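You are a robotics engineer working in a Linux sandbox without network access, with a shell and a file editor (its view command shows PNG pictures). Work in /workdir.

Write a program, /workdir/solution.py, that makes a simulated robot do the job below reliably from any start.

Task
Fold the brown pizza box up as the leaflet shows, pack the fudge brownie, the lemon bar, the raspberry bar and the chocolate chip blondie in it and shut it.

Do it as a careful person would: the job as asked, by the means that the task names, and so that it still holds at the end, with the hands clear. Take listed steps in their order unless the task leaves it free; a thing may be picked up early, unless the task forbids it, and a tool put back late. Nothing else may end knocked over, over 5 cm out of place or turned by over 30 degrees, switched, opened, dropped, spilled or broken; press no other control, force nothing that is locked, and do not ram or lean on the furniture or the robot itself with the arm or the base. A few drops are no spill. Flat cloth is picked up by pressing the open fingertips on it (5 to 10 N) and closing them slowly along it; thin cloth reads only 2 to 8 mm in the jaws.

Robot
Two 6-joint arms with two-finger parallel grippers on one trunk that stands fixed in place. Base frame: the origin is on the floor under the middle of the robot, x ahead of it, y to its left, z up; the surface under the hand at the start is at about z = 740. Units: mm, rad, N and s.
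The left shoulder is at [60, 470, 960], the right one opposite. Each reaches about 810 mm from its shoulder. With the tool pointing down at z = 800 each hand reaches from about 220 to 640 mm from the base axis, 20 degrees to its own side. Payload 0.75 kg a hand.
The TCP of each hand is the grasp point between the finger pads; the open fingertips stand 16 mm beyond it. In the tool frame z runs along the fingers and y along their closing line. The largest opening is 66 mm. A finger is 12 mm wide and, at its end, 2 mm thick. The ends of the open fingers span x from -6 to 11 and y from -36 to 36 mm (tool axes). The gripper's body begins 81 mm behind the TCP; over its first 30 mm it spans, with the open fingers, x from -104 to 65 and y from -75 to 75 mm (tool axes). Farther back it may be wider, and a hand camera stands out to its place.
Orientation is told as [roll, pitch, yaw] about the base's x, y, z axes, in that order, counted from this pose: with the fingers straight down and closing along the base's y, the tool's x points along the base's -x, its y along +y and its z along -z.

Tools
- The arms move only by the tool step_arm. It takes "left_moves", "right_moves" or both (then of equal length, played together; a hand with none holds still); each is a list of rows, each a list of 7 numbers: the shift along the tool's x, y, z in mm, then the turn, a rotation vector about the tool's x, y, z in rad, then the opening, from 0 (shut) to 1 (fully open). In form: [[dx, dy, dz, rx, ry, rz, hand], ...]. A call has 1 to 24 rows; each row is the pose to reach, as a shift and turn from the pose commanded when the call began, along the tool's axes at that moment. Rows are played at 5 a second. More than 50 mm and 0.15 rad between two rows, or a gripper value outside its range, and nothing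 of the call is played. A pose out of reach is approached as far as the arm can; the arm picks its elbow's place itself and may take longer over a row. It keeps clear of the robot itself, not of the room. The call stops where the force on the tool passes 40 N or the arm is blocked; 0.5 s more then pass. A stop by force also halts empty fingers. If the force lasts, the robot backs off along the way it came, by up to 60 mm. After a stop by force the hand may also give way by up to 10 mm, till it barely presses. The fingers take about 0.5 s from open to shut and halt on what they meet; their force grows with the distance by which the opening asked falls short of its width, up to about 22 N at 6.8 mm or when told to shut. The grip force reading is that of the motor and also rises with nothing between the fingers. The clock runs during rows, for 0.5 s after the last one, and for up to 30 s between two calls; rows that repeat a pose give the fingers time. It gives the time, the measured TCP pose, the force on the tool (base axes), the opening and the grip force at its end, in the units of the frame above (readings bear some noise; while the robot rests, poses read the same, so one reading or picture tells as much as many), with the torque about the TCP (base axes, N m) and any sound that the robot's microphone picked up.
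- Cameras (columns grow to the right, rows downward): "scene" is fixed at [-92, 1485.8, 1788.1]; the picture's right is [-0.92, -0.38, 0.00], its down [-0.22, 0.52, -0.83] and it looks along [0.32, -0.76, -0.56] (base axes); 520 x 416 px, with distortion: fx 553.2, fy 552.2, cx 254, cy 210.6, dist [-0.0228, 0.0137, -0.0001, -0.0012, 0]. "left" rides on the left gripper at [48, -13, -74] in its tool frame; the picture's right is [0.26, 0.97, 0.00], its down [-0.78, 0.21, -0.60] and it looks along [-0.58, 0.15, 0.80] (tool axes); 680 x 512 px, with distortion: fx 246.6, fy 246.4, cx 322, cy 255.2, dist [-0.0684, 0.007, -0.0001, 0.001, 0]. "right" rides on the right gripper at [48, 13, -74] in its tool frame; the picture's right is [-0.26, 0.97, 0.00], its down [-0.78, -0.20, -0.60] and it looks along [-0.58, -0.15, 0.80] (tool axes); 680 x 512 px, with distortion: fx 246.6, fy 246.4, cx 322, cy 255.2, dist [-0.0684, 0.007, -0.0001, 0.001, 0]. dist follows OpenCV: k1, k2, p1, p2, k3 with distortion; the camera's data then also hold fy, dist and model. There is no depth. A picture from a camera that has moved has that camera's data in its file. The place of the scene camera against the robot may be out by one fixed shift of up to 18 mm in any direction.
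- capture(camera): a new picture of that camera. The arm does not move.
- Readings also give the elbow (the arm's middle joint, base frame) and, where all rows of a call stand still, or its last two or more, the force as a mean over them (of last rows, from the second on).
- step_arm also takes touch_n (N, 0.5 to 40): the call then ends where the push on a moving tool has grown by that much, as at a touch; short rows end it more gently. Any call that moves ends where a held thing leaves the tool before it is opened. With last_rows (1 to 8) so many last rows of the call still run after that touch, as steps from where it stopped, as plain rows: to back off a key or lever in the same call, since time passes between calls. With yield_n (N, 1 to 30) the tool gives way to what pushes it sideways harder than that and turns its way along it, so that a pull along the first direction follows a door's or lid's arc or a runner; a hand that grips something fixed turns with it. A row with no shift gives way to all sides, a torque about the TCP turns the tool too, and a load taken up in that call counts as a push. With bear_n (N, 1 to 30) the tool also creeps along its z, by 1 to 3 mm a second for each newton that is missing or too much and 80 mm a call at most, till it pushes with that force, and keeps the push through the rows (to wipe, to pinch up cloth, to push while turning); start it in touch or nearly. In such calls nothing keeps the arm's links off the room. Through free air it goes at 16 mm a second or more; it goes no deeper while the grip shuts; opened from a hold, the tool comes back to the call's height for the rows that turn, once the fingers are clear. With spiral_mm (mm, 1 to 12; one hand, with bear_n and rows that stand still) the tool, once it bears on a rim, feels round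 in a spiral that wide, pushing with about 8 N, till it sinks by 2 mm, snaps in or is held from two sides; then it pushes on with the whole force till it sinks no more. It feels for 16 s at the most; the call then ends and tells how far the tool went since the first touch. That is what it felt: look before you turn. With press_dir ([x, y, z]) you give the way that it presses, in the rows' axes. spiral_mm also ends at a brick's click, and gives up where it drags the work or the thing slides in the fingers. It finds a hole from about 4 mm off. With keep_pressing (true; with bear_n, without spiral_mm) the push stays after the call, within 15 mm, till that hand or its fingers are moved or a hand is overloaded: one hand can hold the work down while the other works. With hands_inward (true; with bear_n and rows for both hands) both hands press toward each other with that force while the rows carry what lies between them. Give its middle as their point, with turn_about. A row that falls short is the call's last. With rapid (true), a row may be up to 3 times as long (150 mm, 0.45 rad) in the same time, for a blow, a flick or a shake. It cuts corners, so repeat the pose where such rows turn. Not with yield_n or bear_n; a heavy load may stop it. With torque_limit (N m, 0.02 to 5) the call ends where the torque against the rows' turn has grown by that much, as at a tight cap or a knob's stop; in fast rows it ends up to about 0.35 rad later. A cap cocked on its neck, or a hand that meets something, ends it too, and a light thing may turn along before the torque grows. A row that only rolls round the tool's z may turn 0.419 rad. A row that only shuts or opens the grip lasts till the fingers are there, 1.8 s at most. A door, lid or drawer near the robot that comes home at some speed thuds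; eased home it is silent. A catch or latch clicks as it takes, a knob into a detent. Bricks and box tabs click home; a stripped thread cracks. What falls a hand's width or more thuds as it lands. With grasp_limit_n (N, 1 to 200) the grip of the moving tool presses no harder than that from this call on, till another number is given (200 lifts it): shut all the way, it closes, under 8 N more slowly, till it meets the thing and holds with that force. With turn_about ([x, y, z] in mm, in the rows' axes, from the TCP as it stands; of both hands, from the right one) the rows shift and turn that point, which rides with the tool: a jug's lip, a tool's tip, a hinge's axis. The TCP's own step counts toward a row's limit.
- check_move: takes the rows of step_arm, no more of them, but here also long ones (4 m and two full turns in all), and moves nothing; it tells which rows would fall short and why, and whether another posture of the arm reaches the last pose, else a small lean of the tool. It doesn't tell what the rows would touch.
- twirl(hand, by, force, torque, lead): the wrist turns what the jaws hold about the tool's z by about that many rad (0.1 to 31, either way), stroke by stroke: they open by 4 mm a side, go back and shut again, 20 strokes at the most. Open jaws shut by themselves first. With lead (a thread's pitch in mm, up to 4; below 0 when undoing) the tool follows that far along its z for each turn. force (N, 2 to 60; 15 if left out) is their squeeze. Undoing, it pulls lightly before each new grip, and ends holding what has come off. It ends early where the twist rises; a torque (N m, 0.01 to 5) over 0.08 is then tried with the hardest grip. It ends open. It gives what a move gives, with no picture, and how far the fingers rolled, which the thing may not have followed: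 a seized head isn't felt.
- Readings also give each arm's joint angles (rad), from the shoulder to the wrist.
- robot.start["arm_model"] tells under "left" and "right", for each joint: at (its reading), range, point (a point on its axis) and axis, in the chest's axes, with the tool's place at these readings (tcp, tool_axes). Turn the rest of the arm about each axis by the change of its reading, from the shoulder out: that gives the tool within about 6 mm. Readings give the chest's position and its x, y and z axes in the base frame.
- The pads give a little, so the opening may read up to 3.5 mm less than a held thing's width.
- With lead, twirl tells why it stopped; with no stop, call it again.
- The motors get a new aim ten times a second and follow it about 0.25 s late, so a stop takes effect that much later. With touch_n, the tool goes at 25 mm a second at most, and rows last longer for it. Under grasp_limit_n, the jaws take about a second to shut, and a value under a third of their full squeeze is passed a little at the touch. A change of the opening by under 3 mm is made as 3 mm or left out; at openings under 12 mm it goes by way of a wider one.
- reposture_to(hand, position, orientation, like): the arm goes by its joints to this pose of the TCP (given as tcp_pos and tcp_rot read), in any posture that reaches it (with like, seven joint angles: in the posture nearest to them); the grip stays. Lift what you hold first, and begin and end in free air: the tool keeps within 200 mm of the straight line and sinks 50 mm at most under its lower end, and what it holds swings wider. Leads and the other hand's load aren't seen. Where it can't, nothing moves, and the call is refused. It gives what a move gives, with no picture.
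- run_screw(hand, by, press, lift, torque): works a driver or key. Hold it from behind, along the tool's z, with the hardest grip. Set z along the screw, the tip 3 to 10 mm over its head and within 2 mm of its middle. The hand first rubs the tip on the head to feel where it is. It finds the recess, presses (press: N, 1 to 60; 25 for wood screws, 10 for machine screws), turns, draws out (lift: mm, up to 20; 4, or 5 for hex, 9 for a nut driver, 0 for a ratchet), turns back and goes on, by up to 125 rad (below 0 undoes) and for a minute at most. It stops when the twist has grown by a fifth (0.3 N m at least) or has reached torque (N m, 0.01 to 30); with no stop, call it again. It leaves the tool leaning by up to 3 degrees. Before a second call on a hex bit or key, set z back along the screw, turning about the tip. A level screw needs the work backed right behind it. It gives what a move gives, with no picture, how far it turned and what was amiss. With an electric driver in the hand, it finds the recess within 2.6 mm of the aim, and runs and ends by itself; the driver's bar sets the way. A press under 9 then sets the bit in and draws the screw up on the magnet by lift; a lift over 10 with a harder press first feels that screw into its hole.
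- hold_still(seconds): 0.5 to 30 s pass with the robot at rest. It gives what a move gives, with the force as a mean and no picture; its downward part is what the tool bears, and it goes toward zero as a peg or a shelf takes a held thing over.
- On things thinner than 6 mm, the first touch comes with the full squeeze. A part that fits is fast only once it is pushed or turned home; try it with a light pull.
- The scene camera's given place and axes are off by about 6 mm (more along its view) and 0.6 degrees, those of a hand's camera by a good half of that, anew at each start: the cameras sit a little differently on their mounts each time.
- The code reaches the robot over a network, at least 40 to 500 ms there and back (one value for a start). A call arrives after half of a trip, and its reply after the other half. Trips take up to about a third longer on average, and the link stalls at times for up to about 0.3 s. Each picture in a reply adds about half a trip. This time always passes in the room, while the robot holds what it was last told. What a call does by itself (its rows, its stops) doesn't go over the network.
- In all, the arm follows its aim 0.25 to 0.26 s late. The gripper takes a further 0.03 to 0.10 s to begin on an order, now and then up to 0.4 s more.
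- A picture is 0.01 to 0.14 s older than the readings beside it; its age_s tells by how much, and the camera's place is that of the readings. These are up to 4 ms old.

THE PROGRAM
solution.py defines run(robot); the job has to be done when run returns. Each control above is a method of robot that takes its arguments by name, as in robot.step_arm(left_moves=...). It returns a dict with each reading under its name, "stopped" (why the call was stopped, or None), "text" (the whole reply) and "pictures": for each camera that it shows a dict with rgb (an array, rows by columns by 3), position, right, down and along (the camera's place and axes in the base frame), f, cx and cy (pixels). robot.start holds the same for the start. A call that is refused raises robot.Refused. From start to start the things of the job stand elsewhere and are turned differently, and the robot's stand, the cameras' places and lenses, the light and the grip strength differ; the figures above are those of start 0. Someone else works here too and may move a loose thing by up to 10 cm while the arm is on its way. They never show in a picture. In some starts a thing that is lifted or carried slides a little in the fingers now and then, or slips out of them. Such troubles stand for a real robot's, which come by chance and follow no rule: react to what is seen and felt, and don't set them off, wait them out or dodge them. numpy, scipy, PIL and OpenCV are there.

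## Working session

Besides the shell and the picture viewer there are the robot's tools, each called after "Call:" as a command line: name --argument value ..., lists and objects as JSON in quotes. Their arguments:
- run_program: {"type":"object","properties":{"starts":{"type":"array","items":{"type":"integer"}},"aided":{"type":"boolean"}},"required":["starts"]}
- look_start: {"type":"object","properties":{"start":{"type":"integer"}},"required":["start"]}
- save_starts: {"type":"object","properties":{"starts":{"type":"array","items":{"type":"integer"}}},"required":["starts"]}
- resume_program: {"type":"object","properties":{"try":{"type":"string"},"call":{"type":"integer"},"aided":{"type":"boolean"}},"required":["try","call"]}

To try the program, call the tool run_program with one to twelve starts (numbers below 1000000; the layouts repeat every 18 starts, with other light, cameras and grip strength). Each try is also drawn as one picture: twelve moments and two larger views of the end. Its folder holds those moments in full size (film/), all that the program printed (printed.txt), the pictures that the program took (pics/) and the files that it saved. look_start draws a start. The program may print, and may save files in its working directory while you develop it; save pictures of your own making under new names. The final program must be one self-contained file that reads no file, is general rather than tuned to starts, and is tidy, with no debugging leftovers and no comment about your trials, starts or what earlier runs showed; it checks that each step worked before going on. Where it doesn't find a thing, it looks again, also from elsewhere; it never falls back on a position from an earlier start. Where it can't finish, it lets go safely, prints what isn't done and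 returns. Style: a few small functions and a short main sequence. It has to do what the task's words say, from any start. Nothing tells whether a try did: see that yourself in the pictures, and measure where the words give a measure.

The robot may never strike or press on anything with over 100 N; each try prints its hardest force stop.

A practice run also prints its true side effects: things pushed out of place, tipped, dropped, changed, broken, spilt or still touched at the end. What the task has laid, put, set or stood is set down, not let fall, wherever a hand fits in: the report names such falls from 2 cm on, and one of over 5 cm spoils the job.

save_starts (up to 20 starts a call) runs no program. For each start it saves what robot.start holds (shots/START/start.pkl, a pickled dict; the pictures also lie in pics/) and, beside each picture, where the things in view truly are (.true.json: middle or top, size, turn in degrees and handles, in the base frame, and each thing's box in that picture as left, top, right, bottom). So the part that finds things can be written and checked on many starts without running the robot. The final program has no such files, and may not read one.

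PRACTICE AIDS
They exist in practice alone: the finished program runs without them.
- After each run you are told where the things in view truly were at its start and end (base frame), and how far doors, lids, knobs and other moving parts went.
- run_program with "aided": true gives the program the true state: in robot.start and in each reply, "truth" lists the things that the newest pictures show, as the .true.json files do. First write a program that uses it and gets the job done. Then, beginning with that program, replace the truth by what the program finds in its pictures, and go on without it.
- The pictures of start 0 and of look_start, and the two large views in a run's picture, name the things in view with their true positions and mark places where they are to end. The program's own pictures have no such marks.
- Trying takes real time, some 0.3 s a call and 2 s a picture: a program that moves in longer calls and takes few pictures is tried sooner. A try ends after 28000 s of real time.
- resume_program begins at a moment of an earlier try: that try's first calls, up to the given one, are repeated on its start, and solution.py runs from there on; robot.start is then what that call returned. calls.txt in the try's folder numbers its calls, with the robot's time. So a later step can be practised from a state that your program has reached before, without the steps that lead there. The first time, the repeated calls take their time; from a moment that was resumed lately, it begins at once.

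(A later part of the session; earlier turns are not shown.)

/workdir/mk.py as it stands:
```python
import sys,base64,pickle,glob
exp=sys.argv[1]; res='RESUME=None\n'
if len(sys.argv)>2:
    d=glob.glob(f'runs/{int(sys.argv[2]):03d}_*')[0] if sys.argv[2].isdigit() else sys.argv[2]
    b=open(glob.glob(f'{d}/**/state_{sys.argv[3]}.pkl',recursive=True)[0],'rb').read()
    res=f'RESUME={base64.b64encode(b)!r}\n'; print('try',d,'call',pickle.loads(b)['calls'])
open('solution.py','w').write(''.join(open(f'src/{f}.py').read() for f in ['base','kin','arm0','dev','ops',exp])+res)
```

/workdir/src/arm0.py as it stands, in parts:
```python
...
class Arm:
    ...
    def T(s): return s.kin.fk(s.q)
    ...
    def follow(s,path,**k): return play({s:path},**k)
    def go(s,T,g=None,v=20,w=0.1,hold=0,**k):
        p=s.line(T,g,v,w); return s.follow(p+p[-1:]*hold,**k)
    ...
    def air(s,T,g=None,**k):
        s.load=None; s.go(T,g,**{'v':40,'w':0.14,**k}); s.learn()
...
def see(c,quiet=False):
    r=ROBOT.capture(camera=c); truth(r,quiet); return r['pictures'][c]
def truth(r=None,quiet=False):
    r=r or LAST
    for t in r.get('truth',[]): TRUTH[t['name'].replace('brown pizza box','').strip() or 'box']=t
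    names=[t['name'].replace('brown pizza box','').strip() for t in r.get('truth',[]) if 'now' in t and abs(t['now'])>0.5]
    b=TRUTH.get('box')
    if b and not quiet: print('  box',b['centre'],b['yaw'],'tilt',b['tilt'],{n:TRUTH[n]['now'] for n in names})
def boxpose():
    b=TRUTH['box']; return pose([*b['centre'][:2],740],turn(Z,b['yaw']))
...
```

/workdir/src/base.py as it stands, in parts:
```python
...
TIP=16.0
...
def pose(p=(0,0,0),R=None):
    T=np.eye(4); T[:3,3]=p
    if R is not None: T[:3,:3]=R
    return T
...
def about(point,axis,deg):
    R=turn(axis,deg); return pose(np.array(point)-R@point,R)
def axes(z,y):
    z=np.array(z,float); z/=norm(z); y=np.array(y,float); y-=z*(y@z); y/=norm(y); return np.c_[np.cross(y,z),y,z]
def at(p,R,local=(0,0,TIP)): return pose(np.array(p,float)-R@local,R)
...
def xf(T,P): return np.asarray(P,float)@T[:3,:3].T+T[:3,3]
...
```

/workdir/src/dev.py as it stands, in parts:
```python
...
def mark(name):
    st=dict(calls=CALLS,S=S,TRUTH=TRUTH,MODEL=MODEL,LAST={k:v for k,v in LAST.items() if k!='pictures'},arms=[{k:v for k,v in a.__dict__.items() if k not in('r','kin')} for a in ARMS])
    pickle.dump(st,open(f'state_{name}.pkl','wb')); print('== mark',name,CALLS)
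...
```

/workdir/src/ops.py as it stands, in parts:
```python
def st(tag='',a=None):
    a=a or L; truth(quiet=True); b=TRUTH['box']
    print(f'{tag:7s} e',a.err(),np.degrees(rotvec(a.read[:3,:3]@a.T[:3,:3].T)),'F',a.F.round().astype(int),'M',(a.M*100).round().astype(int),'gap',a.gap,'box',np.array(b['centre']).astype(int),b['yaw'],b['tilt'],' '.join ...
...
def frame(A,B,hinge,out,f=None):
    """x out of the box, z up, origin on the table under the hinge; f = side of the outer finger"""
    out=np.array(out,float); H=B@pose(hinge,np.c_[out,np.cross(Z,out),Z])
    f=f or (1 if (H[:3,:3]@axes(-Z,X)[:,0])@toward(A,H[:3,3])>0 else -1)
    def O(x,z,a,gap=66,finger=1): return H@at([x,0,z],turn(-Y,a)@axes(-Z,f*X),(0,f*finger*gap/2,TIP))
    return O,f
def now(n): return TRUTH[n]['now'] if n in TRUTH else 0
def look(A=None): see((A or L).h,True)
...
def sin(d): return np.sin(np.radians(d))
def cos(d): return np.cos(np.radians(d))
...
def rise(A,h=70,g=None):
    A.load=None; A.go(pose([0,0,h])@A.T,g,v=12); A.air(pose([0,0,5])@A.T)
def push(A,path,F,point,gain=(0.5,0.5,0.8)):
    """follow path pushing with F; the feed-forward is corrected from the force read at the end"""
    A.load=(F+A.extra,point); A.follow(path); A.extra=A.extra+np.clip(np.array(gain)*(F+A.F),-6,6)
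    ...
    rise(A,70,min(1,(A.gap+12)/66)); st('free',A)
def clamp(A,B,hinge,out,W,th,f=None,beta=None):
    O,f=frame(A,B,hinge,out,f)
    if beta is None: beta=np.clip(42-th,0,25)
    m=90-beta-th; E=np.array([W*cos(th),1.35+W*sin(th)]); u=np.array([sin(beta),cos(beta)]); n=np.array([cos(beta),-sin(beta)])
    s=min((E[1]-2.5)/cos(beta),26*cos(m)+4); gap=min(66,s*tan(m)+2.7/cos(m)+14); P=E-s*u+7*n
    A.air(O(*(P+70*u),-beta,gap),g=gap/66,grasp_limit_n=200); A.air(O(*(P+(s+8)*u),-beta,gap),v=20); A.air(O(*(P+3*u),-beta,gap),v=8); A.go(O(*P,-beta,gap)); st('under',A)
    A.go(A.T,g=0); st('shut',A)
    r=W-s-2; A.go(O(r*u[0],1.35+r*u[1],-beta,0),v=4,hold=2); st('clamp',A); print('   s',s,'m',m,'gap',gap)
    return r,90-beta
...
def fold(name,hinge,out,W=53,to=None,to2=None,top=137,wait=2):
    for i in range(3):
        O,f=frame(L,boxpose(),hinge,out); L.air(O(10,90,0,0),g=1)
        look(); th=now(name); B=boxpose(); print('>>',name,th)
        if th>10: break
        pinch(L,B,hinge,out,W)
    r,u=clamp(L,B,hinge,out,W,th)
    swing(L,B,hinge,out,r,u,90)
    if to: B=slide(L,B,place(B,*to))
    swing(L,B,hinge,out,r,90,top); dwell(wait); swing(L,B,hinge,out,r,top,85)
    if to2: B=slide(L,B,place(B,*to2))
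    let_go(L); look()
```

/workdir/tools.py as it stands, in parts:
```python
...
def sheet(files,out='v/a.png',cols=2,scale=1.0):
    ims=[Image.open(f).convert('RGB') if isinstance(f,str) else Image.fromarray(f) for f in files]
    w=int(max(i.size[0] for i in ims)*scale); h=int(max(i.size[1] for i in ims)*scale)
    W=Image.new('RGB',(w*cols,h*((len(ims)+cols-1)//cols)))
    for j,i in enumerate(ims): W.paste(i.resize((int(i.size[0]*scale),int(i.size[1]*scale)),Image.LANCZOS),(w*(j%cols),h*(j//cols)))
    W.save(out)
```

```bash
cd /workdir && ls runs/021_start0 runs/030_start0; for r in 020 021 030 031; do echo "=== $r"; head -22 runs/${r}_start0/printed.txt | cut -c1-170; done; grep -n -A14 "def lift" runs/021_start0/solution.py 2>/dev/null | head -40
```

```text
runs/021_start0:
calls.txt
film
film.png
pics
printed.txt
solution.py
state_f1.pkl
state_p2.pkl

runs/030_start0:
calls.txt
film
film.png
pics
printed.txt
solution.py
=== 020
edge      e [-0.3 -0.8 -0.2] F [-2.  2.  0.] M [-7 -9  3] gap 66.0 box [471. 205. 742.] 18.0 0 ls=16
dz -0.3734925349326659
pressed   e [ 0.2 -0.  -0.1] F [-1. -1. 20.] M [ 16 -69   5] gap 65.7 box [474. 205. 741.] 18.0 0 ls=15
[np.float64(62.7), np.float64(62.3), np.float64(61.5), np.float64(60.5), np.float64(59.2), np.float64(57.7), np.float64(56.0)] 44.197085704586776
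shut      e [-0.2 -1.7  0.1] F [ 3. -4. 19.] M [ 26 -66  -4] gap 64.7 box [474. 205. 741.] 18.0 0 ls=16
lift      e [-2.2 -1.3  0.2] F [-2. -1. 17.] M [ 18 -69 -12] gap 63.8 box [473. 205. 741.] 18.0 0 ls=25
lift      e [-2.8 -1.8  0.4] F [-4. -0. 18.] M [ 12 -71  -8] gap 62.8 box [473. 205. 741.] 18.0 0 ls=34
lift      e [-3.6 -2.2  0.6] F [-6.  0. 20.] M [ 11 -66  -6] gap 61.3 box [473. 205. 741.] 18.0 0 ls=42
lift      e [-4.5 -2.6  0.5] F [-10.   1.  23.] M [ 10 -60  -4] gap 59.8 box [473. 205. 741.] 18.0 0 ls=51
lift      e [-4.3 -2.9  1. ] F [-13.   4.  27.] M [  2 -35 -12] gap 57.8 box [473. 205. 741.] 18.0 0 ls=61
lift      e [-2.3 -3.1 -0.7] F [-12.   3.  26.] M [13 -2  0] gap 50.8 box [488. 207. 741.] 16.0 0 ls=31
back      e [-2.2  0.7  0.6] F [ 3. -3.  6.] M [ 10 -14   0] gap 65.3 box [491. 209. 741.] 17.0 0 ls=30
free      e [ 0. -0. -0.] F [ 0.  0. -2.] M [-6 -9  1] gap 65.5 box [491. 209. 742.] 16.0 0 ls=30
== mark p2 38
=== 021
edge      e [-0.7  0.7 -0.3] F [-4.  2.  1.] M [-3 -9 -4] gap 65.6 box [493. 210. 741.] 17.0 0 ls=30
dz -0.27349253493264314
pressed   e [ 0.6  0.  -0.3] F [ 4. -3. 20.] M [ 39 -54 -10] gap 65.5 box [495. 210. 741.] 17.0 0 ls=30
shut      e [-1.7  0.  -0.3] F [ 2. -2. 14.] M [ 13 -62 -12] gap 64.9 box [495. 210. 741.] 17.0 0 ls=30
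lift      e [-3.8 -0.3 -0.1] F [-3. -0. 17.] M [ 10 -62 -22] gap 62.8 box [494. 211. 741.] 17.0 0 ls=40
lift      e [-4.5 -0.7  0.1] F [-6.  0. 19.] M [ 10 -56 -17] gap 60.4 box [494. 211. 741.] 17.0 0 ls=50
lift      e [-5.4 -1.6  0.3] F [-10.   2.  22.] M [  6 -53 -18] gap 57.5 box [494. 211. 741.] 17.0 0 ls=61
lift      e [-5.5 -2.2  0.3] F [-14.   3.  25.] M [ 19 -46   3] gap 54.5 box [495. 211. 741.] 17.0 0 ls=71
back      e [-3.4 -0.8  0.3] F [ 3. -4.  6.] M [13 -6  5] gap 63.7 box [500. 212. 741.] 17.0 0 ls=32
free      e [ 0. -0. -0.] F [-0. -0. -3.] M [-7 -6  4] gap 66.0 box [500. 213. 742.] 17.0 0 ls=32
== mark p2 53
dz -0.5629884377133294
fold      e [-1.6 -0.8  0.1] F [ 2. -1. 16.] M [  9 -64 -14] gap 61.4 box [501. 212. 741.] 17.0 0 ls=32
fold      e [-4.7 -1.5  0.5] F [-3. -0. 20.] M [ 12 -60  -7] gap 58.4 box [501. 212. 741.] 17.0 0 ls=33
fold      e [-8.5 -2.6  0.7] F [-7.  1. 24.] M [  9 -50   3] gap 53.4 box [502. 212. 741.] 17.0 0 ls=35
fold      e [-10.6  -3.    0.6] F [-9.  0. 25.] M [ 20 -46  11] gap 39.5 box [503. 213. 741.] 17.0 0 ls=48
fold      e [-10.6  -3.    0.7] F [-10.   1.  25.] M [  7 -42   5] gap 30.9 box [503. 213. 741.] 16.0 0 ls=59
fold      e [-10.4  -2.9   0.6] F [-10.   1.  25.] M [ 21 -37   0] gap 22.3 box [503. 213. 741.] 16.0 0 ls=71
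fold      e [-9.5 -3.   0.9] F [-13.   3.  28.] M [ 28 -22  -3] gap 20.2 box [503. 213. 741.] 16.0 0 ls=82
fold      e [-8.  -3.7  0.9] F [-15.   4.  29.] M [ 10 -19   7] gap 18.8 box [505. 212. 741.] 16.0 0 ls=93
back      e [ 1.1 -1.4  0.6] F [ 4. -4.  6.] M [  9 -13  -2] gap 45.1 box [514. 213. 741.] 16.0 0 ls=46
free      e [-0. -0. -0.] F [-1.  1. -2.] M [-6 -7  0] gap 44.7 box [514. 214. 742.] 16.0 0 ls=46
=== 030
bear      e [ 2.5 -1.8  0.4] F [ 1. -2. 15.] M [-6 59 -2] gap 65.9 box [455. 198. 741.] 5.0 0 ls=79 rs=1
[-0.4 -0.6 -0.4]
bear      e [ 2.3 -1.8  0.4] F [ 0. -1. 14.] M [ 5 53 -2] gap 65.6 box [455. 198. 741.] 5.0 0 ls=79 rs=1
[-0.4 -0.6 -0.3]
bear      e [ 8.8 -3.5  0.9] F [-1.  2. 15.] M [26 66  0] gap 65.8 box [459. 195. 741.] 5.0 0 ls=79 rs=1
[-0.8 -1.5 -0.2]
bear      e [11.7 -3.3  0.8] F [-3.  3. 17.] M [33 63  1] gap 65.0 box [460. 194. 741.] 5.0 0 ls=79 rs=1
[-0.8 -2.1 -0.3]
bear      e [14.5 -3.   0.9] F [-1.  3. 13.] M [26 43 -3] gap 64.1 box [460. 193. 741.] 5.0 0 ls=79 rs=1
[-1.1 -2.6 -0.1]
bear      e [16.4 -5.   0.1] F [-6.  7. 27.] M [26 70  2] gap 62.6 box [460. 191. 741.] 5.0 0 ls=68 rs=1
[-1.1 -3.3 -0. ]
bear      e [13.8 -6.1  0.5] F [-8.  7. 24.] M [40 62 -7] gap 63.6 box [460. 191. 741.] 5.0 0 ls=68 rs=1
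[-0.8 -3.3 -0.7]
bear      e [11.4 -7.   1.1] F [-4.  3. 16.] M [  4  38 -10] gap 64.3 box [460. 191. 741.] 5.0 0 ls=68 rs=1
[-1.1 -2.5 -0.6]
bear      e [ 9.5 -7.8  1. ] F [-6.  4. 18.] M [ 5 53 -6] gap 65.3 box [460. 191. 741.] 5.0 0 ls=68 rs=1
[-1.2 -1.8 -0.3]
bear      e [ 6.7 -8.4  1. ] F [-5.  1. 15.] M [ 4 50  5] gap 65.9 box [460. 191. 741.] 5.0 0 ls=68 rs=1
[-1.2 -1.5 -0.1]
up        e [  2.   -0.7 -15.7] F [-1. -0. -2.] M [-7 -6  3] gap 65.6 box [460. 193. 742.] 5.0 0 ls=68 rs=1
up        e [2.9 0.2 0.2] F [-1.  0. -2.] M [-10  -8  -1] gap 65.6 box [460. 193. 742.] 5.0 0 ls=68 rs=1
=== 031
  box [458.0, 199.0, 741.0] 17.0 tilt 0 {}
sync    e [-0.1 -0.3 -1.9] [-0.1  0.1  0. ] F [ 1 -2  2] M [12  4  2] gap 66.0 box [458 199 741] 17.0 0 
Traceback (most recent call last):
  File "solution.py", line 154, in run
    main()
    ~~~~^^
  File "solution.py", line 217, in main
    side('right side',[91.4,60,0],X,to2=(410,220,3)); mark('r1')
    ~~~~^^^^^^^^^^^^^^^^^^^^^^^^^^^^^^^^^^^^^^^^^^^^
  File "solution.py", line 207, in side
    look(); th=now(name); B=boxpose(); print('>>',name,th)
               ~~~^^^^^^
  File "solution.py", line 166, in now
    def now(n): return TRUTH[n]['now']
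                       ~~~~~^^^
KeyError: 'right side'
164:def lift(A,B,hinge,out,W,press=20,top=55,b1=7,pre=3,drag=8,n=12,lag=4,dbg=0):
165-    O,f=frame(A,B,hinge,out); ax=B[:3,:3]@np.cross(out,Z)
166-    A.air(O(W+8,60,-6),g=1,grasp_limit_n=200); see(A.h,True); A.air(O(W+8,15,-6)); A.air(O(W+8,6,-6),v=5)
167-    dz=A.touch(O(W+8,0,-6)); print('dz',dz)
168-    O,f=frame(A,pose([0,0,dz])@B,hinge,out)
169-    A.go(O(W-5,-0.5,-6),v=3); st('edge',A)
170-    A.load=(-press*Z,(0,-10*f,TIP))
171-    for a0 in (-3.3,-2.3,-1.3,-0.3,0.7):
172-        A.go(O(W-5,0,a0),hold=1); st('pressed',A)
173-        if A.M@ax<-0.2: break
174-    b0=66-W; path=[]
175-    for i in range(n+1):
176-        t=i/n; b=b0+(b1-b0)*t; a,d=jaws(W,top*t,b); x=-5-pre-drag*t-b
177-        path.append((O(x,2.7,a+a0+2.3,d,-1),(d-lag*(1-t))/66))
178-    A.follow(path[:1]*2); st('shut',A); A.load=(-press*Z,(0,-30*f,TIP))
```

```bash
cd /workdir && cat > src/e3.py <<'E'
def pinch2(A,B,name,hinge,out,W,N=22,G=8,drag=0.4,f=None,pics=0,step=3,ff=0.4):
    O,f=frame(A,B,hinge,out,f); o=B[:3,:3]@out; ax=np.cross(o,Z); b=min(66-W-3,12); a=-5; g=min(66,W+b+3); x=g-b
    A.air(O(x,70,a,g),g=g/66,grasp_limit_n=G); A.air(O(x,20,a,g)); A.air(O(x,6,a,g),v=5)
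    A.go(O(x,-1,a,g),v=4); A.extra=np.zeros(3); z=xf(A.read,(0,f*g/2,TIP))[2]-B[2,3]
    push(A,[(O(x,z,a,g),g/66)]*2,-0.6*N*Z,(0,f*20,TIP))
    for i in range(14):
        a+=0.4
        push(A,[(O(x,z,a,g),g/66)]*2,-N*Z,(0,0,TIP)); share=-(A.M@ax)/(0.033*A.F[2])
        if share>0.2 and A.F[2]>0.8*N: break
    a0=a; z=z+g*sin(-a); H=inv(B@pose(hinge,np.c_[out,np.cross(Z,out),Z]))
    def rep(t):
        truth(quiet=True); T=H@A.read; ar=np.degrees(np.arctan2(T[0,2],-T[2,2])); tip=xf(T,(0,f*A.gap/2,TIP)); th=now(name)
        print(f'{t:6s} a {ar:5.1f} th {th:5.1f} overlap {1.35+W*sin(th)+1.35*cos(th)-tip[2]:4.1f} gap {A.gap} Fin {A.F@o:5.1f} Fz {A.F[2]:5.1f} share {-(A.M@ax)/(0.033*A.F[2]):.2f} grip {LAST[A.h+"_grasp_force"]}')
    print('>>',name,N,G,drag,ff); rep('land')
    push(A,[(O(-b,z,a0,g,-1),0.15)]*2,-N*Z,(0,0,TIP)); ROBOT.hold_still(seconds=1); push(A,[(O(-b,z,a0,g,-1),0.15)],-N*Z,(0,0,TIP)); rep('shut')
    if pics: see('left',True)
    x=-b
    for i,a1 in enumerate(np.arange(2,45,step)):
        t=np.linspace(0,1,3)[1:]; d=A.gap; dx=drag*step
        push(A,[(O(x-dx*u,z,a+(a1-a)*u,d,-1),0.15) for u in t],-N*Z-ff*N*o,(0,-30*f,TIP),(0,0,0.8)); rep(f'{a1}'); a=a1; x-=dx
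        if pics and i in(1,4): see('left',True)
        if A.gap<W-8: break
    rise(A,70,min(1,(A.gap+12)/66)); st('free',A)
def main():
    R.air(at([330,-300,1000],axes(-Z,Y)))
    for name,h,o,k in [('right side',[91.4,60,0],X,dict(N=16,G=5,pics=1)),('left side',[-91.4,0,0],-X,dict(N=22,G=8,ff=0.1,drag=0)),('inner wall',[-40,-156.3,0],-Y,dict(N=12,G=3,ff=0.4))]:
        O,f=frame(L,boxpose(),h,o); L.air(O(10,90,0,0),g=1); look()
        pinch2(L,boxpose(),name,h,np.array(o),53,**k)
    mark('p')
E
python mk.py e3
```

```text
(no output)
```

Call:
run_program --starts '[0]' --aided true

```text
start 0: the program crashed; ended at 62 s after 48 calls; force stops 0; side effects: none; picture: runs/036_start0/film.png
truly, at the start (base frame, mm): brown pizza box middle [458.0, 199.0, 741.0], turned 17.0 degrees; fudge brownie middle [595.0, -283.0, 754.0], turned 74.0 degrees; brown pizza box inside top [457.0, 201.0, 743.0], turned 17.0 degrees; lemon bar middle [619.0, -213.0, 754.0], turned 72.0 degrees; raspberry bar middle [491.0, -247.0, 754.0], turned 70.0 degrees; chocolate chip blondie middle [515.0, -177.0, 754.0], turned 68.0 degrees; brown pizza box left front ear middle [380.0, 48.0, 741.0], turned to -0.0 degrees (shut 90.0, open 0.0); brown pizza box left side middle [345.0, 165.0, 741.0], turned to 0.0 degrees (shut 90.0, open 0.0); brown pizza box front wall middle [493.0, 81.0, 741.0], turned to -0.0 degrees (shut 90.0, open 0.0); brown pizza box left back ear middle [309.0, 282.0, 741.0], turned to 0.0 degrees (shut 90.0, open 0.0); brown pizza box wall top middle [502.0, 52.0, 741.0], turned to -0.0 degrees (shut 90.0, open 0.0); brown pizza box inner wall middle [510.0, 24.0, 741.0], turned to -0.0 degrees (shut 90.0, open 0.0); air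 vent middle [360.0, -395.0, 751.0], turned -90.0 degrees; bottle collar middle [450.0, -395.0, 752.0], turned -90.0 degrees; small baking sheet middle [555.0, -230.0, 746.0], turned 71.0 degrees; brown pizza box back wall middle [422.0, 317.0, 741.0], turned to -0.0 degrees (shut 90.0, open 0.0)
truly, at the end (base frame, mm): brown pizza box middle [454.0, 197.0, 742.0], turned 17.0 degrees; fudge brownie middle [595.0, -283.0, 754.0], turned 74.0 degrees; brown pizza box inside top [453.0, 199.0, 743.0], turned 17.0 degrees; lemon bar middle [619.0, -213.0, 754.0], turned 72.0 degrees; raspberry bar middle [491.0, -247.0, 754.0], turned 70.0 degrees; chocolate chip blondie middle [515.0, -177.0, 754.0], turned 68.0 degrees; brown pizza box left side middle [341.0, 162.0, 745.0], turned to 7.4 degrees (shut 90.0, open 0.0); brown pizza box left back ear middle [304.0, 279.0, 745.0], turned to 0.0 degrees (shut 90.0, open 0.0); brown pizza box left front ear middle [378.0, 45.0, 745.0], turned to 0.0 degrees (shut 90.0, open 0.0); brown pizza box back wall middle [417.0, 315.0, 742.0], turned to 0.0 degrees (shut 90.0, open 0.0); brown pizza box front wall middle [490.0, 80.0, 742.0], turned to 0.1 degrees (shut 90.0, open 0.0); brown pizza box wall top middle [499.0, 51.0, 742.0], turned to -0.0 degrees (shut 90.0, open 0.0); brown pizza box inner wall middle [508.0, 23.0, 742.0], turned to -0.0 degrees (shut 90.0, open 0.0); brown pizza box right side middle [566.0, 233.0, 742.0], turned to 0.8 degrees (shut 90.0, open 0.0); brown pizza box left lid wing middle [277.0, 398.0, 742.0], turned to 0.0 degrees (shut 90.0, open 0.0); brown pizza box right back ear middle [529.0, 349.0, 742.0], turned to 0.0 degrees (shut 90.0, open 0.0)
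truly, parts that move: brown pizza box left front ear turns from 90 (shut) to 0 (open) degrees: -0 at the start, -0 to -0 on the way, 0 at the end; brown pizza box left side turns from 90 (shut) to 0 (open) degrees: 0 at the start, 0 to 25.2 on the way, 7.4 at the end; brown pizza box front wall turns from 90 (shut) to 0 (open) degrees: -0 at the start, -0 to 0.1 on the way, 0.1 at the end; brown pizza box left back ear turns from 90 (shut) to 0 (open) degrees: 0 at the start, 0 to 0 on the way, 0 at the end; brown pizza box wall top turns from 90 (shut) to 0 (open) degrees: -0 at the start, -0 to -0 on the way, -0 at the end; brown pizza box inner wall turns from 90 (shut) to 0 (open) degrees: -0 at the start, -0 to -0 on the way, -0 at the end; brown pizza box back wall turns from 90 (shut) to 0 (open) degrees: -0 at the start, -0 to -0 on the way, 0 at the end; brown pizza box right side turns from 90 (shut) to 0 (open) degrees: 0 at the start, 0 to 0.8 on the way, 0.8 at the end
    a   5.4 th   0.8 overlap -2.4 gap 33.3 Fin   4.0 Fz  13.0 share 0.64 grip 0.0
free    e [ 0.  0. -0.] [ 0.  0. -0.] F [-1  0 -3] M [-3 -7 -1] gap 44.9 box [453 197 741] 17.0 0 
>> left side 22 8 0 0.1
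land   a  -2.2 th   0.0 overlap  3.2 gap 66.0 Fin   1.1 Fz  20.6 share 1.12 grip 0.3
shut   a  -2.2 th   0.1 overlap  3.0 gap 62.6 Fin   1.9 Fz  22.5 share 0.79 grip 6.5
2      a   1.9 th   4.9 overlap  3.0 gap 62.4 Fin   3.2 Fz  24.2 share 0.87 grip 6.2
5      a   4.5 th   8.1 overlap  2.8 gap 62.3 Fin   5.3 Fz  21.3 share 1.20 grip 6.1
8      a   7.5 th  11.6 overlap  2.6 gap 62.1 Fin   4.5 Fz  22.6 share 1.18 grip 6.3
11     a  10.4 th  15.0 overlap  2.5 gap 61.9 Fin   6.1 Fz  24.2 share 1.01 grip 6.6
14     a  13.3 th  18.4 overlap  2.6 gap 61.5 Fin   7.6 Fz  24.1 share 0.99 grip 6.9
17     a  16.2 th  21.7 overlap  2.2 gap 61.2 Fin   8.4 Fz  22.1 share 0.89 grip 6.6
20     a  19.1 th  25.2 overlap  2.2 gap 60.9 Fin   8.7 Fz  22.4 share 0.88 grip 6.4
23     a  21.4 th   7.4 overlap -9.1 gap 42.2 Fin   1.1 Fz  15.2 share 0.52 grip 0.1
free    e [ 0. -0. -0.] [ 0. -0.  0.] F [ 0  0 -2] M [ -6 -10   3] gap 54.5 box [454 197 742] 17.0 0 ls=7
Traceback (most recent call last):
  File "solution.py", line 154, in run
    main()
    ~~~~^^
  File "solution.py", line 250, in main
    O,f=frame(L,boxpose(),h,o); L.air(O(10,90,0,0),g=1); look()
                                ~~~~~^^^^^^^^^^^^^^^^^^
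  File "solution.py", line 92, in air
    s.load=None; s.go(T,g,**{'v':40,'w':0.14,**k}); s.learn()
                 ~~~~^^^^^^^^^^^^^^^^^^^^^^^^^^^^^
  File "solution.py", line 89, in go
    p=s.line(T,g,v,w); return s.follow(p+p[-1:]*hold,**k)
                              ~~~~~~~~^^^^^^^^^^^^^^^^^^^
  File "solution.py", line 87, in follow
    def follow(s,path,**k): return play({s:path},**k)
                                   ~~~~^^^^^^^^^^^^^^
  File "solution.py", line 103, in play
    A={a:a.aims(p) for a,p in paths.items()}; n=max(map(len,A.values()))
         ~~~~~~^^^
  File "solution.py", line 79, in aims
    if e>0.5: raise RuntimeError(f'{s.h} unreachable {T[:3,3]} {e} {q}')
              ^^^^^^^^^^^^^^^^^^^^^^^^^^^^^^^^^^^^^^^^^^^^^^^^^^^^^^^^^^
RuntimeError: left unreachable [464.4  26.3 846. ] 1.5045945069006836 [0.8 1.2 0.1 0.  1.7 1.1]
```

```bash
cd /workdir && cat $(ls -d runs/* | tail -1)/printed.txt | head -10; ls $(ls -d runs/* | tail -1)/pics
```

```text
  box [458.0, 199.0, 741.0] 17.0 tilt 0 {}
>> right side 16 5 0.4 0.4
land   a  -2.0 th   0.0 overlap  2.0 gap 66.0 Fin  -1.7 Fz  17.7 share 1.43 grip 0.1
shut   a  -1.7 th   0.1 overlap  1.7 gap 61.0 Fin   3.7 Fz  16.3 share 1.28 grip 3.3
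2      a   2.7 th   0.8 overlap -1.8 gap 48.8 Fin  -2.2 Fz  16.6 share 0.80 grip 0.8
5      a   5.4 th   0.8 overlap -2.4 gap 33.3 Fin   4.0 Fz  13.0 share 0.64 grip 0.0
free    e [ 0.  0. -0.] [ 0.  0. -0.] F [-1  0 -3] M [-3 -7 -1] gap 44.9 box [453 197 741] 17.0 0 
>> left side 22 8 0 0.1
land   a  -2.2 th   0.0 overlap  3.2 gap 66.0 Fin   1.1 Fz  20.6 share 1.12 grip 0.3
shut   a  -2.2 th   0.1 overlap  3.0 gap 62.6 Fin   1.9 Fz  22.5 share 0.79 grip 6.5
000_left.json
000_left.png
000_right.json
000_right.png
000_scene.json
000_scene.png
003_left.json
003_left.png
018_left.json
018_left.png
021_left.json
021_left.png
026_left.json
026_left.png
```

```bash
cd /workdir && python - <<'E'
from tools import *
ims=[]
for n in ['018','021']:
    im=np.array(Image.open(f'runs/036_start0/pics/{n}_left.png').convert('RGB'))
    ims.append(cv2.resize(im[200:400,190:450],None,fx=3.5,fy=3.5,interpolation=cv2.INTER_CUBIC))
sheet(ims,'v/a.png',2)
E
```

```text
(no output)
```

View /workdir/v/a.png

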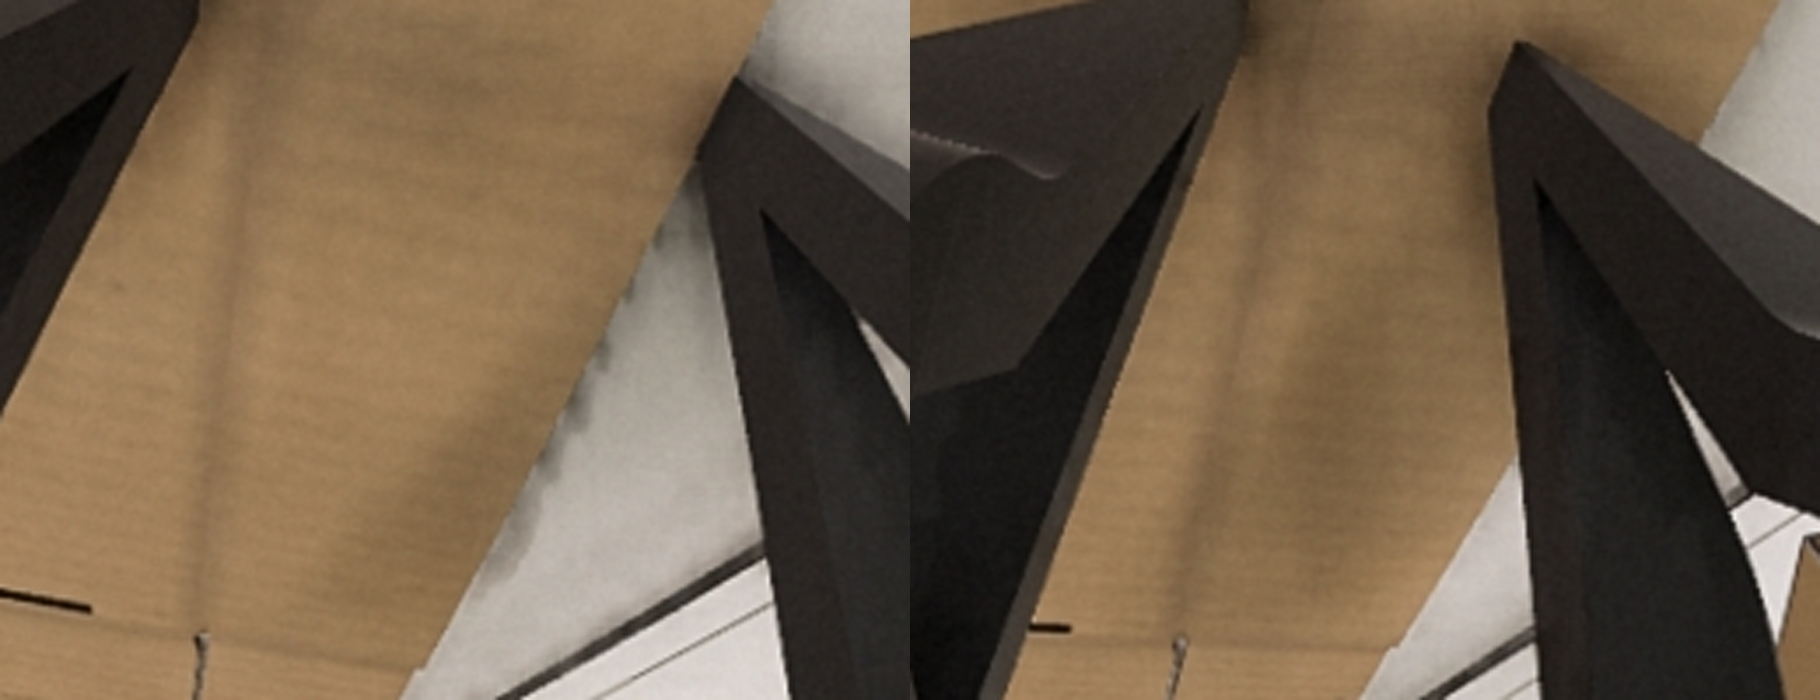

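```bash
cd /workdir && cat > src/e3.py <<'E'
def trial(A,B,name,hinge,out,W,N=20,G=7,pitch=0,back=0,yaw=0):
    O0,f=frame(A,B,hinge,out); o=B[:3,:3]@out; ax=np.cross(o,Z); b=10; a=-4.5; g=66; x=g-b
    def O(*k): return O0(*k)@about((0,0,TIP),Y,pitch)@about((0,0,TIP),Z,yaw)
    h=abs(sin(pitch))*6
    A.air(O(x,40,a,g),g=g/66,grasp_limit_n=G); A.air(O(x,h+6,a,g),v=10)
    A.go(O(x,h-1,a,g),v=4); A.extra=np.zeros(3); H=inv(B@pose(hinge,np.c_[out,np.cross(Z,out),Z])); z=h-0.5
    push(A,[(O(x,z,a,g),g/66)]*2,-0.6*N*Z,(0,f*20,TIP))
    for i in range(14):
        a+=0.4
        push(A,[(O(x,z,a,g),g/66)]*2,-N*Z,(0,0,TIP)); share=-(A.M@ax)/(0.033*A.F[2])
        if share>0.2 and A.F[2]>0.8*N: break
    for i in range(6*back):
        a-=0.25
        push(A,[(O(x,z,a,g),g/66)]*2,-N*Z,(0,0,TIP)); share=-(A.M@ax)/(0.033*A.F[2])
        if share<0.3: break
    a0=a; z=z+g*sin(-a); out=f'{name} pitch {pitch} yaw {yaw} back {back} a {a:.1f} sh {share:.1f}'
    push(A,[(O(-b,z,a0,g,-1),0.15)]*7,-N*Z,(0,0,TIP)); out+=f' shut {A.gap} sh {-(A.M@ax)/(0.033*A.F[2]):.1f}'; d=A.gap
    push(A,[(O(-b-3*u,z,a+(8-a)*u,d,-1),0.15) for u in np.linspace(0,1,7)[1:]],-(N+4)*Z-0.2*N*o,(0,-30*f,TIP),(0,0,0.8)); truth(quiet=True); out+=f' | th {now(name)} gap {A.gap} Fin {A.F@o:.0f} Fz {A.F[2]:.0f} |'
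    for G in (10,13,16,19,22):
        if now(name)<5: break
        A.follow([(A.T,0.15)]*3,grasp_limit_n=G); truth(quiet=True); out+=f' {G}:{now(name):.0f}/{A.gap}'
    rise(A,40,min(1,(A.gap+12)/66)); print(out)
def main():
    R.air(at([330,-300,1000],axes(-Z,Y)))
    for back in (0,1):
      for pitch,yaw in ((0,0),(-8,0),(8,0),(0,0)):
        for name,h,o in [('right side',[91.4,60,0],X),('left side',[-91.4,0,0],-X)]:
            O,f=frame(L,boxpose(),h,o); L.air(O(10,60,0,0),g=1); look()
            trial(L,boxpose(),name,h,np.array(o),53,pitch=pitch,back=back,yaw=yaw)
E
python mk.py e3
```

```text
(no output)
```

Call:
run_program --starts '[0]' --aided true

```text
start 0: the program ran to its end; ended at 439 s after 323 calls; force stops 1, the hardest at 49 N; side effects: none; picture: runs/037_start0/film.png
truly, at the start (base frame, mm): brown pizza box middle [458.0, 199.0, 741.0], turned 17.0 degrees; fudge brownie middle [595.0, -283.0, 754.0], turned 74.0 degrees; brown pizza box inside top [457.0, 201.0, 743.0], turned 17.0 degrees; lemon bar middle [619.0, -213.0, 754.0], turned 72.0 degrees; raspberry bar middle [491.0, -247.0, 754.0], turned 70.0 degrees; chocolate chip blondie middle [515.0, -177.0, 754.0], turned 68.0 degrees; brown pizza box left front ear middle [380.0, 48.0, 741.0], turned to -0.0 degrees (shut 90.0, open 0.0); brown pizza box left side middle [345.0, 165.0, 741.0], turned to 0.0 degrees (shut 90.0, open 0.0); brown pizza box front wall middle [493.0, 81.0, 741.0], turned to -0.0 degrees (shut 90.0, open 0.0); brown pizza box left back ear middle [309.0, 282.0, 741.0], turned to 0.0 degrees (shut 90.0, open 0.0); brown pizza box wall top middle [502.0, 52.0, 741.0], turned to -0.0 degrees (shut 90.0, open 0.0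); brown pizza box inner wall middle [510.0, 24.0, 741.0], turned to -0.0 degrees (shut 90.0, open 0.0); air vent middle [360.0, -395.0, 751.0], turned -90.0 degrees; bottle collar middle [450.0, -395.0, 752.0], turned -90.0 degrees; small baking sheet middle [555.0, -230.0, 746.0], turned 71.0 degrees; brown pizza box back wall middle [422.0, 317.0, 741.0], turned to -0.0 degrees (shut 90.0, open 0.0)
truly, at the end (base frame, mm): brown pizza box middle [440.0, 206.0, 742.0], turned 18.0 degrees; fudge brownie middle [595.0, -283.0, 754.0], turned 74.0 degrees; brown pizza box inside top [439.0, 208.0, 743.0], turned 18.0 degrees; lemon bar middle [619.0, -213.0, 754.0], turned 72.0 degrees; raspberry bar middle [491.0, -247.0, 754.0], turned 70.0 degrees; chocolate chip blondie middle [515.0, -177.0, 754.0], turned 68.0 degrees; brown pizza box left side middle [328.0, 169.0, 742.0], turned to 0.0 degrees (shut 90.0, open 0.0); brown pizza box left back ear middle [289.0, 285.0, 742.0], turned to 0.1 degrees (shut 90.0, open 0.0); brown pizza box left front ear middle [367.0, 52.0, 742.0], turned to 0.2 degrees (shut 90.0, open 0.0); brown pizza box back wall middle [401.0, 323.0, 742.0], turned to 0.0 degrees (shut 90.0, open 0.0); brown pizza box front wall middle [479.0, 89.0, 742.0], turned to 0.0 degrees (shut 90.0, open 0.0); brown pizza box wall top middle [488.0, 61.0, 742.0], turned to 0.0 degrees (shut 90.0, open 0.0); brown pizza box inner wall middle [498.0, 33.0, 742.0], turned to -0.0 degrees (shut 90.0, open 0.0); brown pizza box right side middle [552.0, 243.0, 742.0], turned to 0.6 degrees (shut 90.0, open 0.0); brown pizza box left lid wing middle [260.0, 404.0, 742.0], turned to 0.0 degrees (shut 90.0, open 0.0); brown pizza box right back ear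 middle [513.0, 360.0, 742.0], turned to 0.0 degrees (shut 90.0, open 0.0)
truly, parts that move: brown pizza box left front ear turns from 90 (shut) to 0 (open) degrees: -0 at the start, -0 to 0.3 on the way, 0.2 at the end; brown pizza box left side turns from 90 (shut) to 0 (open) degrees: 0 at the start, 0 to 12.4 on the way, 0 at the end; brown pizza box front wall turns from 90 (shut) to 0 (open) degrees: -0 at the start, -0 to 0.4 on the way, 0 at the end; brown pizza box left back ear turns from 90 (shut) to 0 (open) degrees: 0 at the start, 0 to 0.1 on the way, 0.1 at the end; brown pizza box wall top turns from 90 (shut) to 0 (open) degrees: -0 at the start, -0 to -0 on the way, 0 at the end; brown pizza box inner wall turns from 90 (shut) to 0 (open) degrees: -0 at the start, -0 to -0 on the way, -0 at the end; brown pizza box back wall turns from 90 (shut) to 0 (open) degrees: -0 at the start, -0 to -0 on the way, 0 at the end; brown pizza box right side turns from 90 (shut) to 0 (open) degrees: 0 at the start, 0 to 12.8 on the way, 0.6 at the end
  box [458.0, 199.0, 741.0] 17.0 tilt 0 {}
right side pitch 0 yaw 0 back 0 a -3.3 sh 1.3 shut 61.0 sh 1.1 | th 11.5 gap 60.3 Fin 11 Fz 19 | 10:12/60.2 13:12/60.1 16:12/60.1 19:12/60.1 22:0/10.6
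   ! ['stopped in row 1 (left hand): the force on the tool passed its limit at 49 N (the readings are from after the stop); the commanded pose is now the measured one']
left side pitch 0 yaw 0 back 0 a -1.7 sh 1.1 shut 62.0 sh 1.3 | th 11.6 gap 61.4 Fin 8 Fz 28 | 10:12/61.3 13:12/61.2 16:12/61.2 19:12/61.2 22:12/61.0
right side pitch -8 yaw 0 back 0 a -3.3 sh 1.2 shut 63.8 sh 1.3 | th 12.5 gap 63.0 Fin 11 Fz 18 | 10:12/63.0 13:12/62.9 16:12/62.9 19:13/62.8 22:0/9.8
left side pitch -8 yaw 0 back 0 a -2.1 sh 0.5 shut 62.4 sh 0.6 | th 12.0 gap 61.7 Fin 10 Fz 25 | 10:12/61.7 13:12/61.6 16:12/61.6 19:12/61.5 22:12/61.5
right side pitch 8 yaw 0 back 0 a -2.9 sh 1.3 shut 59.3 sh 1.2 | th 11.8 gap 58.5 Fin 10 Fz 18 | 10:12/58.5 13:12/58.4 16:12/58.4 19:0/11.2
left side pitch 8 yaw 0 back 0 a -1.7 sh 1.1 shut 61.9 sh 1.1 | th 11.7 gap 61.3 Fin 10 Fz 28 | 10:12/61.2 13:12/61.2 16:12/61.2 19:12/61.0 22:12/61.0
right side pitch 0 yaw 0 back 0 a -3.3 sh 1.4 shut 59.6 sh 1.3 | th 11.8 gap 58.9 Fin 10 Fz 17 | 10:12/58.9 13:12/58.9 16:12/58.9 19:0/19.2
left side pitch 0 yaw 0 back 0 a -1.7 sh 1.0 shut 62.6 sh 0.9 | th 11.5 gap 62.1 Fin 9 Fz 25 | 10:12/62.0 13:12/61.9 16:12/61.9 19:12/61.8 22:12/61.7
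right side pitch 0 yaw 0 back 1 a -4.0 sh -1.1 shut 62.3 sh -0.5 | th 0.1 gap 29.6 Fin 1 Fz 17 |
left side pitch 0 yaw 0 back 1 a -2.6 sh -1.1 shut 60.2 sh -0.1 | th 11.8 gap 59.3 Fin 12 Fz 25 | 10:12/59.3 13:12/59.2 16:12/59.2 19:12/59.1 22:12/59.0
right side pitch -8 yaw 0 back 1 a -4.0 sh -0.9 shut 59.7 sh -0.8 | th 10.8 gap 57.8 Fin 8 Fz 16 | 10:11/57.8 13:11/57.6 16:11/57.6 19:0/10.7
left side pitch -8 yaw 0 back 1 a -2.6 sh -0.4 shut 59.6 sh 0.8 | th 12.0 gap 59.0 Fin 11 Fz 28 | 10:12/58.9 13:12/58.9 16:12/58.9 19:12/58.9 22:12/58.9
right side pitch 8 yaw 0 back 1 a -3.0 sh -0.8 shut 62.1 sh -0.8 | th 11.4 gap 61.0 Fin 10 Fz 17 | 10:12/61.0 13:12/60.9 16:12/60.9 19:0/23.0
left side pitch 8 yaw 0 back 1 a -2.2 sh -0.7 shut 61.3 sh -0.6 | th 11.1 gap 60.1 Fin 10 Fz 28 | 10:11/60.0 13:11/60.0 16:11/60.0 19:11/60.0 22:11/59.8
right side pitch 0 yaw 0 back 1 a -3.8 sh -1.1 shut 62.0 sh -1.2 | th 0.6 gap 36.0 Fin -4 Fz 22 |
left side pitch 0 yaw 0 back 1 a -2.4 sh -0.1 shut 62.4 sh 0.3 | th 11.9 gap 59.3 Fin 10 Fz 26 | 10:12/59.3 13:12/59.2 16:12/59.2 19:12/59.1 22:12/59.0
```

```bash
cd /workdir
python - <<'E'
s=open('src/ops.py').read()
a=s.index('def push'); b=s.index('def clamp')
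s=s[:a]+'''def push(A,path,F,point,gain=(0.5,0.5,0.7),**k):
    """follow path pushing with F; the feed-forward is corrected from the force read at the end"""
    A.load=(F+A.extra,point); A.follow(path,**k); A.extra=A.extra+np.clip(np.array(gain)*(F+A.F),-5,5)
def pinch(A,B,hinge,out,W,N=21,G=10,tilt=45,f=None,th=0):
    O,f=frame(A,B,hinge,out,f); o=B[:3,:3]@out; ax=np.cross(o,Z); b=min(66-W*cos(th)-3,12); a=-4.5; g=min(66,W*cos(th)+b+3); x=g-b
    A.air(O(x,70,a,g),g=g/66,grasp_limit_n=G); A.air(O(x,20,a,g)); A.air(O(x,6,a,g),v=5)
    A.go(O(x,-1,a,g),v=4); A.extra=np.zeros(3); z=-0.5; log=[A.F.round()]
    push(A,[(O(x,z,a,g),g/66)]*2,-0.6*N*Z,(0,f*20,TIP)); log.append(A.F.round())
    for i in range(14):
        a+=0.4
        push(A,[(O(x,z,a,g),g/66)]*2,-N*Z,(0,0,TIP)); share=-(A.M@ax)/(0.033*A.F[2]); log.append(A.F.round())
        if share>0.4 and A.F[2]>0.8*N: break
    print(*log); z=z+g*sin(-a)
    push(A,[(O(-b,z,a,g,-1),0.15)]*7,-N*Z,(0,0,TIP)); st(f'shut{a:.1f}',A)
    x=-b
    for a1,dx in ((8,3),(25,4),(tilt,4)):
        t=np.linspace(0,1,int((a1-a)/2.5)+2)[1:]; d=A.gap
        push(A,[(O(x-dx*u,z,a+(a1-a)*u,d,-1),0.15) for u in t],-N*Z-0.25*N*o,(0,-30*f,TIP),(0,0,0.7),grasp_limit_n=G+2); st(f'tilt{a1:.0f}',A); a=a1; x-=dx
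        if A.gap<W-12: break
    rise(A,70,min(1,(A.gap+12)/66)); st('free',A)
'''+s[b:]
s=s.replace("pinch(L,B,hinge,out,W)","pinch(L,B,hinge,out,W,th=th)")
open('src/ops.py','w').write(s)
E
cat > src/e2.py <<'E'
def main():
    R.air(at([330,-300,1000],axes(-Z,Y)))
    fold('left side',[-91.4,0,0],-X,to=(410,220,3),to2=(380,230,3)); mark('l1')
    fold('right side',[91.4,30,0],X,to2=(410,220,3)); mark('r1')
E
python mk.py e2
```

```text
(no output)
```

Call:
run_program --starts '[0]' --aided true

```text
start 0: the program crashed; ended at 218 s after 114 calls; force stops 0; side effects: none; picture: runs/038_start0/film.png
truly, at the start (base frame, mm): brown pizza box middle [458.0, 199.0, 741.0], turned 17.0 degrees; fudge brownie middle [595.0, -283.0, 754.0], turned 74.0 degrees; brown pizza box inside top [457.0, 201.0, 743.0], turned 17.0 degrees; lemon bar middle [619.0, -213.0, 754.0], turned 72.0 degrees; raspberry bar middle [491.0, -247.0, 754.0], turned 70.0 degrees; chocolate chip blondie middle [515.0, -177.0, 754.0], turned 68.0 degrees; brown pizza box left front ear middle [380.0, 48.0, 741.0], turned to -0.0 degrees (shut 90.0, open 0.0); brown pizza box left side middle [345.0, 165.0, 741.0], turned to 0.0 degrees (shut 90.0, open 0.0); brown pizza box front wall middle [493.0, 81.0, 741.0], turned to -0.0 degrees (shut 90.0, open 0.0); brown pizza box left back ear middle [309.0, 282.0, 741.0], turned to 0.0 degrees (shut 90.0, open 0.0); brown pizza box wall top middle [502.0, 52.0, 741.0], turned to -0.0 degrees (shut 90.0, open 0.0); brown pizza box inner wall middle [510.0, 24.0, 741.0], turned to -0.0 degrees (shut 90.0, open 0.0); air vent middle [360.0, -395.0, 751.0], turned -90.0 degrees; bottle collar middle [450.0, -395.0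, 752.0], turned -90.0 degrees; small baking sheet middle [555.0, -230.0, 746.0], turned 71.0 degrees; brown pizza box back wall middle [422.0, 317.0, 741.0], turned to -0.0 degrees (shut 90.0, open 0.0)
truly, at the end (base frame, mm): brown pizza box middle [436.0, 201.0, 742.0], turned 17.0 degrees; fudge brownie middle [595.0, -283.0, 754.0], turned 74.0 degrees; brown pizza box inside top [435.0, 203.0, 743.0], turned 17.0 degrees; lemon bar middle [619.0, -213.0, 754.0], turned 72.0 degrees; raspberry bar middle [491.0, -247.0, 754.0], turned 70.0 degrees; chocolate chip blondie middle [515.0, -177.0, 754.0], turned 68.0 degrees; brown pizza box right side middle [549.0, 236.0, 742.0], turned to 0.2 degrees (shut 90.0, open 0.0); brown pizza box right back ear middle [513.0, 353.0, 742.0], turned to 0.1 degrees (shut 90.0, open 0.0); brown pizza box right front ear middle [584.0, 119.0, 742.0], turned to 0.0 degrees (shut 90.0, open 0.0); brown pizza box back wall middle [400.0, 319.0, 742.0], turned to -0.0 degrees (shut 90.0, open 0.0); brown pizza box front wall middle [472.0, 83.0, 742.0], turned to 0.1 degrees (shut 90.0, open 0.0); box leaflet middle [746.0, 147.0, 873.0], turned -92.0 degrees; brown pizza box wall top middle [480.0, 55.0, 742.0], turned to 0.0 degrees (shut 90.0, open 0.0); brown pizza box right lid wing middle [468.0, 467.0, 742.0], turned to 0.0 degrees (shut 90.0, open 0.0); brown pizza box left side middle [323.0, 167.0, 742.0], turned to 0.1 degrees (shut 90.0, open 0.0); brown pizza box inner wall middle [489.0, 27.0, 742.0], turned to 0.0 degrees (shut 90.0, open 0.0)
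truly, parts that move: brown pizza box left front ear turns from 90 (shut) to 0 (open) degrees: -0 at the start, -0 to 0.1 on the way, 0.1 at the end; brown pizza box left side turns from 90 (shut) to 0 (open) degrees: 0 at the start, 0 to 11.6 on the way, 0.1 at the end; brown pizza box front wall turns from 90 (shut) to 0 (open) degrees: -0 at the start, -0 to 0.2 on the way, 0.1 at the end; brown pizza box left back ear turns from 90 (shut) to 0 (open) degrees: 0 at the start, 0 to 0 on the way, 0 at the end; brown pizza box wall top turns from 90 (shut) to 0 (open) degrees: -0 at the start, -0 to -0 on the way, 0 at the end; brown pizza box inner wall turns from 90 (shut) to 0 (open) degrees: -0 at the start, -0 to -0 on the way, 0 at the end; brown pizza box back wall turns from 90 (shut) to 0 (open) degrees: -0 at the start, -0 to -0 on the way, -0 at the end; brown pizza box right side turns from 90 (shut) to 0 (open) degrees: 0 at the start, 0 to 10.6 on the way, 0.2 at the end
.] [ 9. -3. 17.] [-1.  0. 15.] [ 6. -1. 15.] [-1.  2. 23.]
shut-3.3 e [ 1.6 -1.1  0.4] [-0.3 -1.5 -0.5] F [-1  0 22] M [-14  88  -5] gap 60.3 box [454 202 741] 16.0 0 
tilt8   e [-8.8 -3.  -3.3] [-0.6  0.6 -0.6] F [-1  0 16] M [-1 25  0] gap 22.4 box [453 202 741] 17.0 0 
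free    e [ 0. -0. -0.] [ 0.  0. -0.] F [ 0  0 -2] M [  0 -12  -3] gap 34.6 box [450 202 742] 17.0 0 
>> right side 0.9
[-4.  1.  2.] [ 5. -3. 17.] [ 5. -2. 12.] [ 4.  1. 17.] [ 0.  0. 20.]
shut-3.3 e [1.  0.2 0.3] [-0.4 -1.5 -0.2] F [-5  1 18] M [-15  73  -7] gap 60.9 box [452 202 741] 17.0 0 
tilt8   e [-10.2   0.3  -2.5] [0.  0.7 0. ] F [ 2  0 20] M [-1 48  9] gap 39.3 box [441 201 741] 17.0 0 
free    e [ 0. -0. -0.] [ 0.  0. -0.] F [ 0 -1 -3] M [ -4 -10   0] gap 51.1 box [436 201 742] 17.0 0 
Traceback (most recent call last):
  File "solution.py", line 154, in run
    main()
    ~~~~^^
  File "solution.py", line 227, in main
    fold('right side',[91.4,30,0],X,to2=(410,220,3)); mark('r1')
    ~~~~^^^^^^^^^^^^^^^^^^^^^^^^^^^^^^^^^^^^^^^^^^^^
  File "solution.py", line 218, in fold
    r,u=clamp(L,B,hinge,out,W,th)
        ~~~~~^^^^^^^^^^^^^^^^^^^^
  File "solution.py", line 199, in clamp
    A.air(O(*(P+70*u),-beta,gap),g=gap/66,grasp_limit_n=200); A.air(O(*(P+(s+8)*u),-beta,gap),v=20); A.air(O(*(P+3*u),-beta,gap),v=8); A.go(O(*P,-beta,gap)); st('under',A)
    ~~~~~^^^^^^^^^^^^^^^^^^^^^^^^^^^^^^^^^^^^^^^^^^^^^^^^^^^
  File "solution.py", line 92, in air
    s.load=None; s.go(T,g,**{'v':40,'w':0.14,**k}); s.learn()
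                 ~~~~^^^^^^^^^^^^^^^^^^^^^^^^^^^^^
  File "solution.py", line 89, in go
    p=s.line(T,g,v,w); return s.follow(p+p[-1:]*hold,**k)
                              ~~~~~~~~^^^^^^^^^^^^^^^^^^^
  File "solution.py", line 87, in follow
    def follow(s,path,**k): return play({s:path},**k)
                                   ~~~~^^^^^^^^^^^^^^
  File "solution.py", line 103, in play
    A={a:a.aims(p) for a,p in paths.items()}; n=max(map(len,A.values()))
         ~~~~~~^^^
  File "solution.py", line 79, in aims
    if e>0.5: raise RuntimeError(f'{s.h} unreachable {T[:3,3]} {e} {q}')
              ^^^^^^^^^^^^^^^^^^^^^^^^^^^^^^^^^^^^^^^^^^^^^^^^^^^^^^^^^^
RuntimeError: left unreachable [597.7 278.3 824.9] 46.33256329227431 [ 0.3  1.   0.6  0.2  1.7 -1. ]
```

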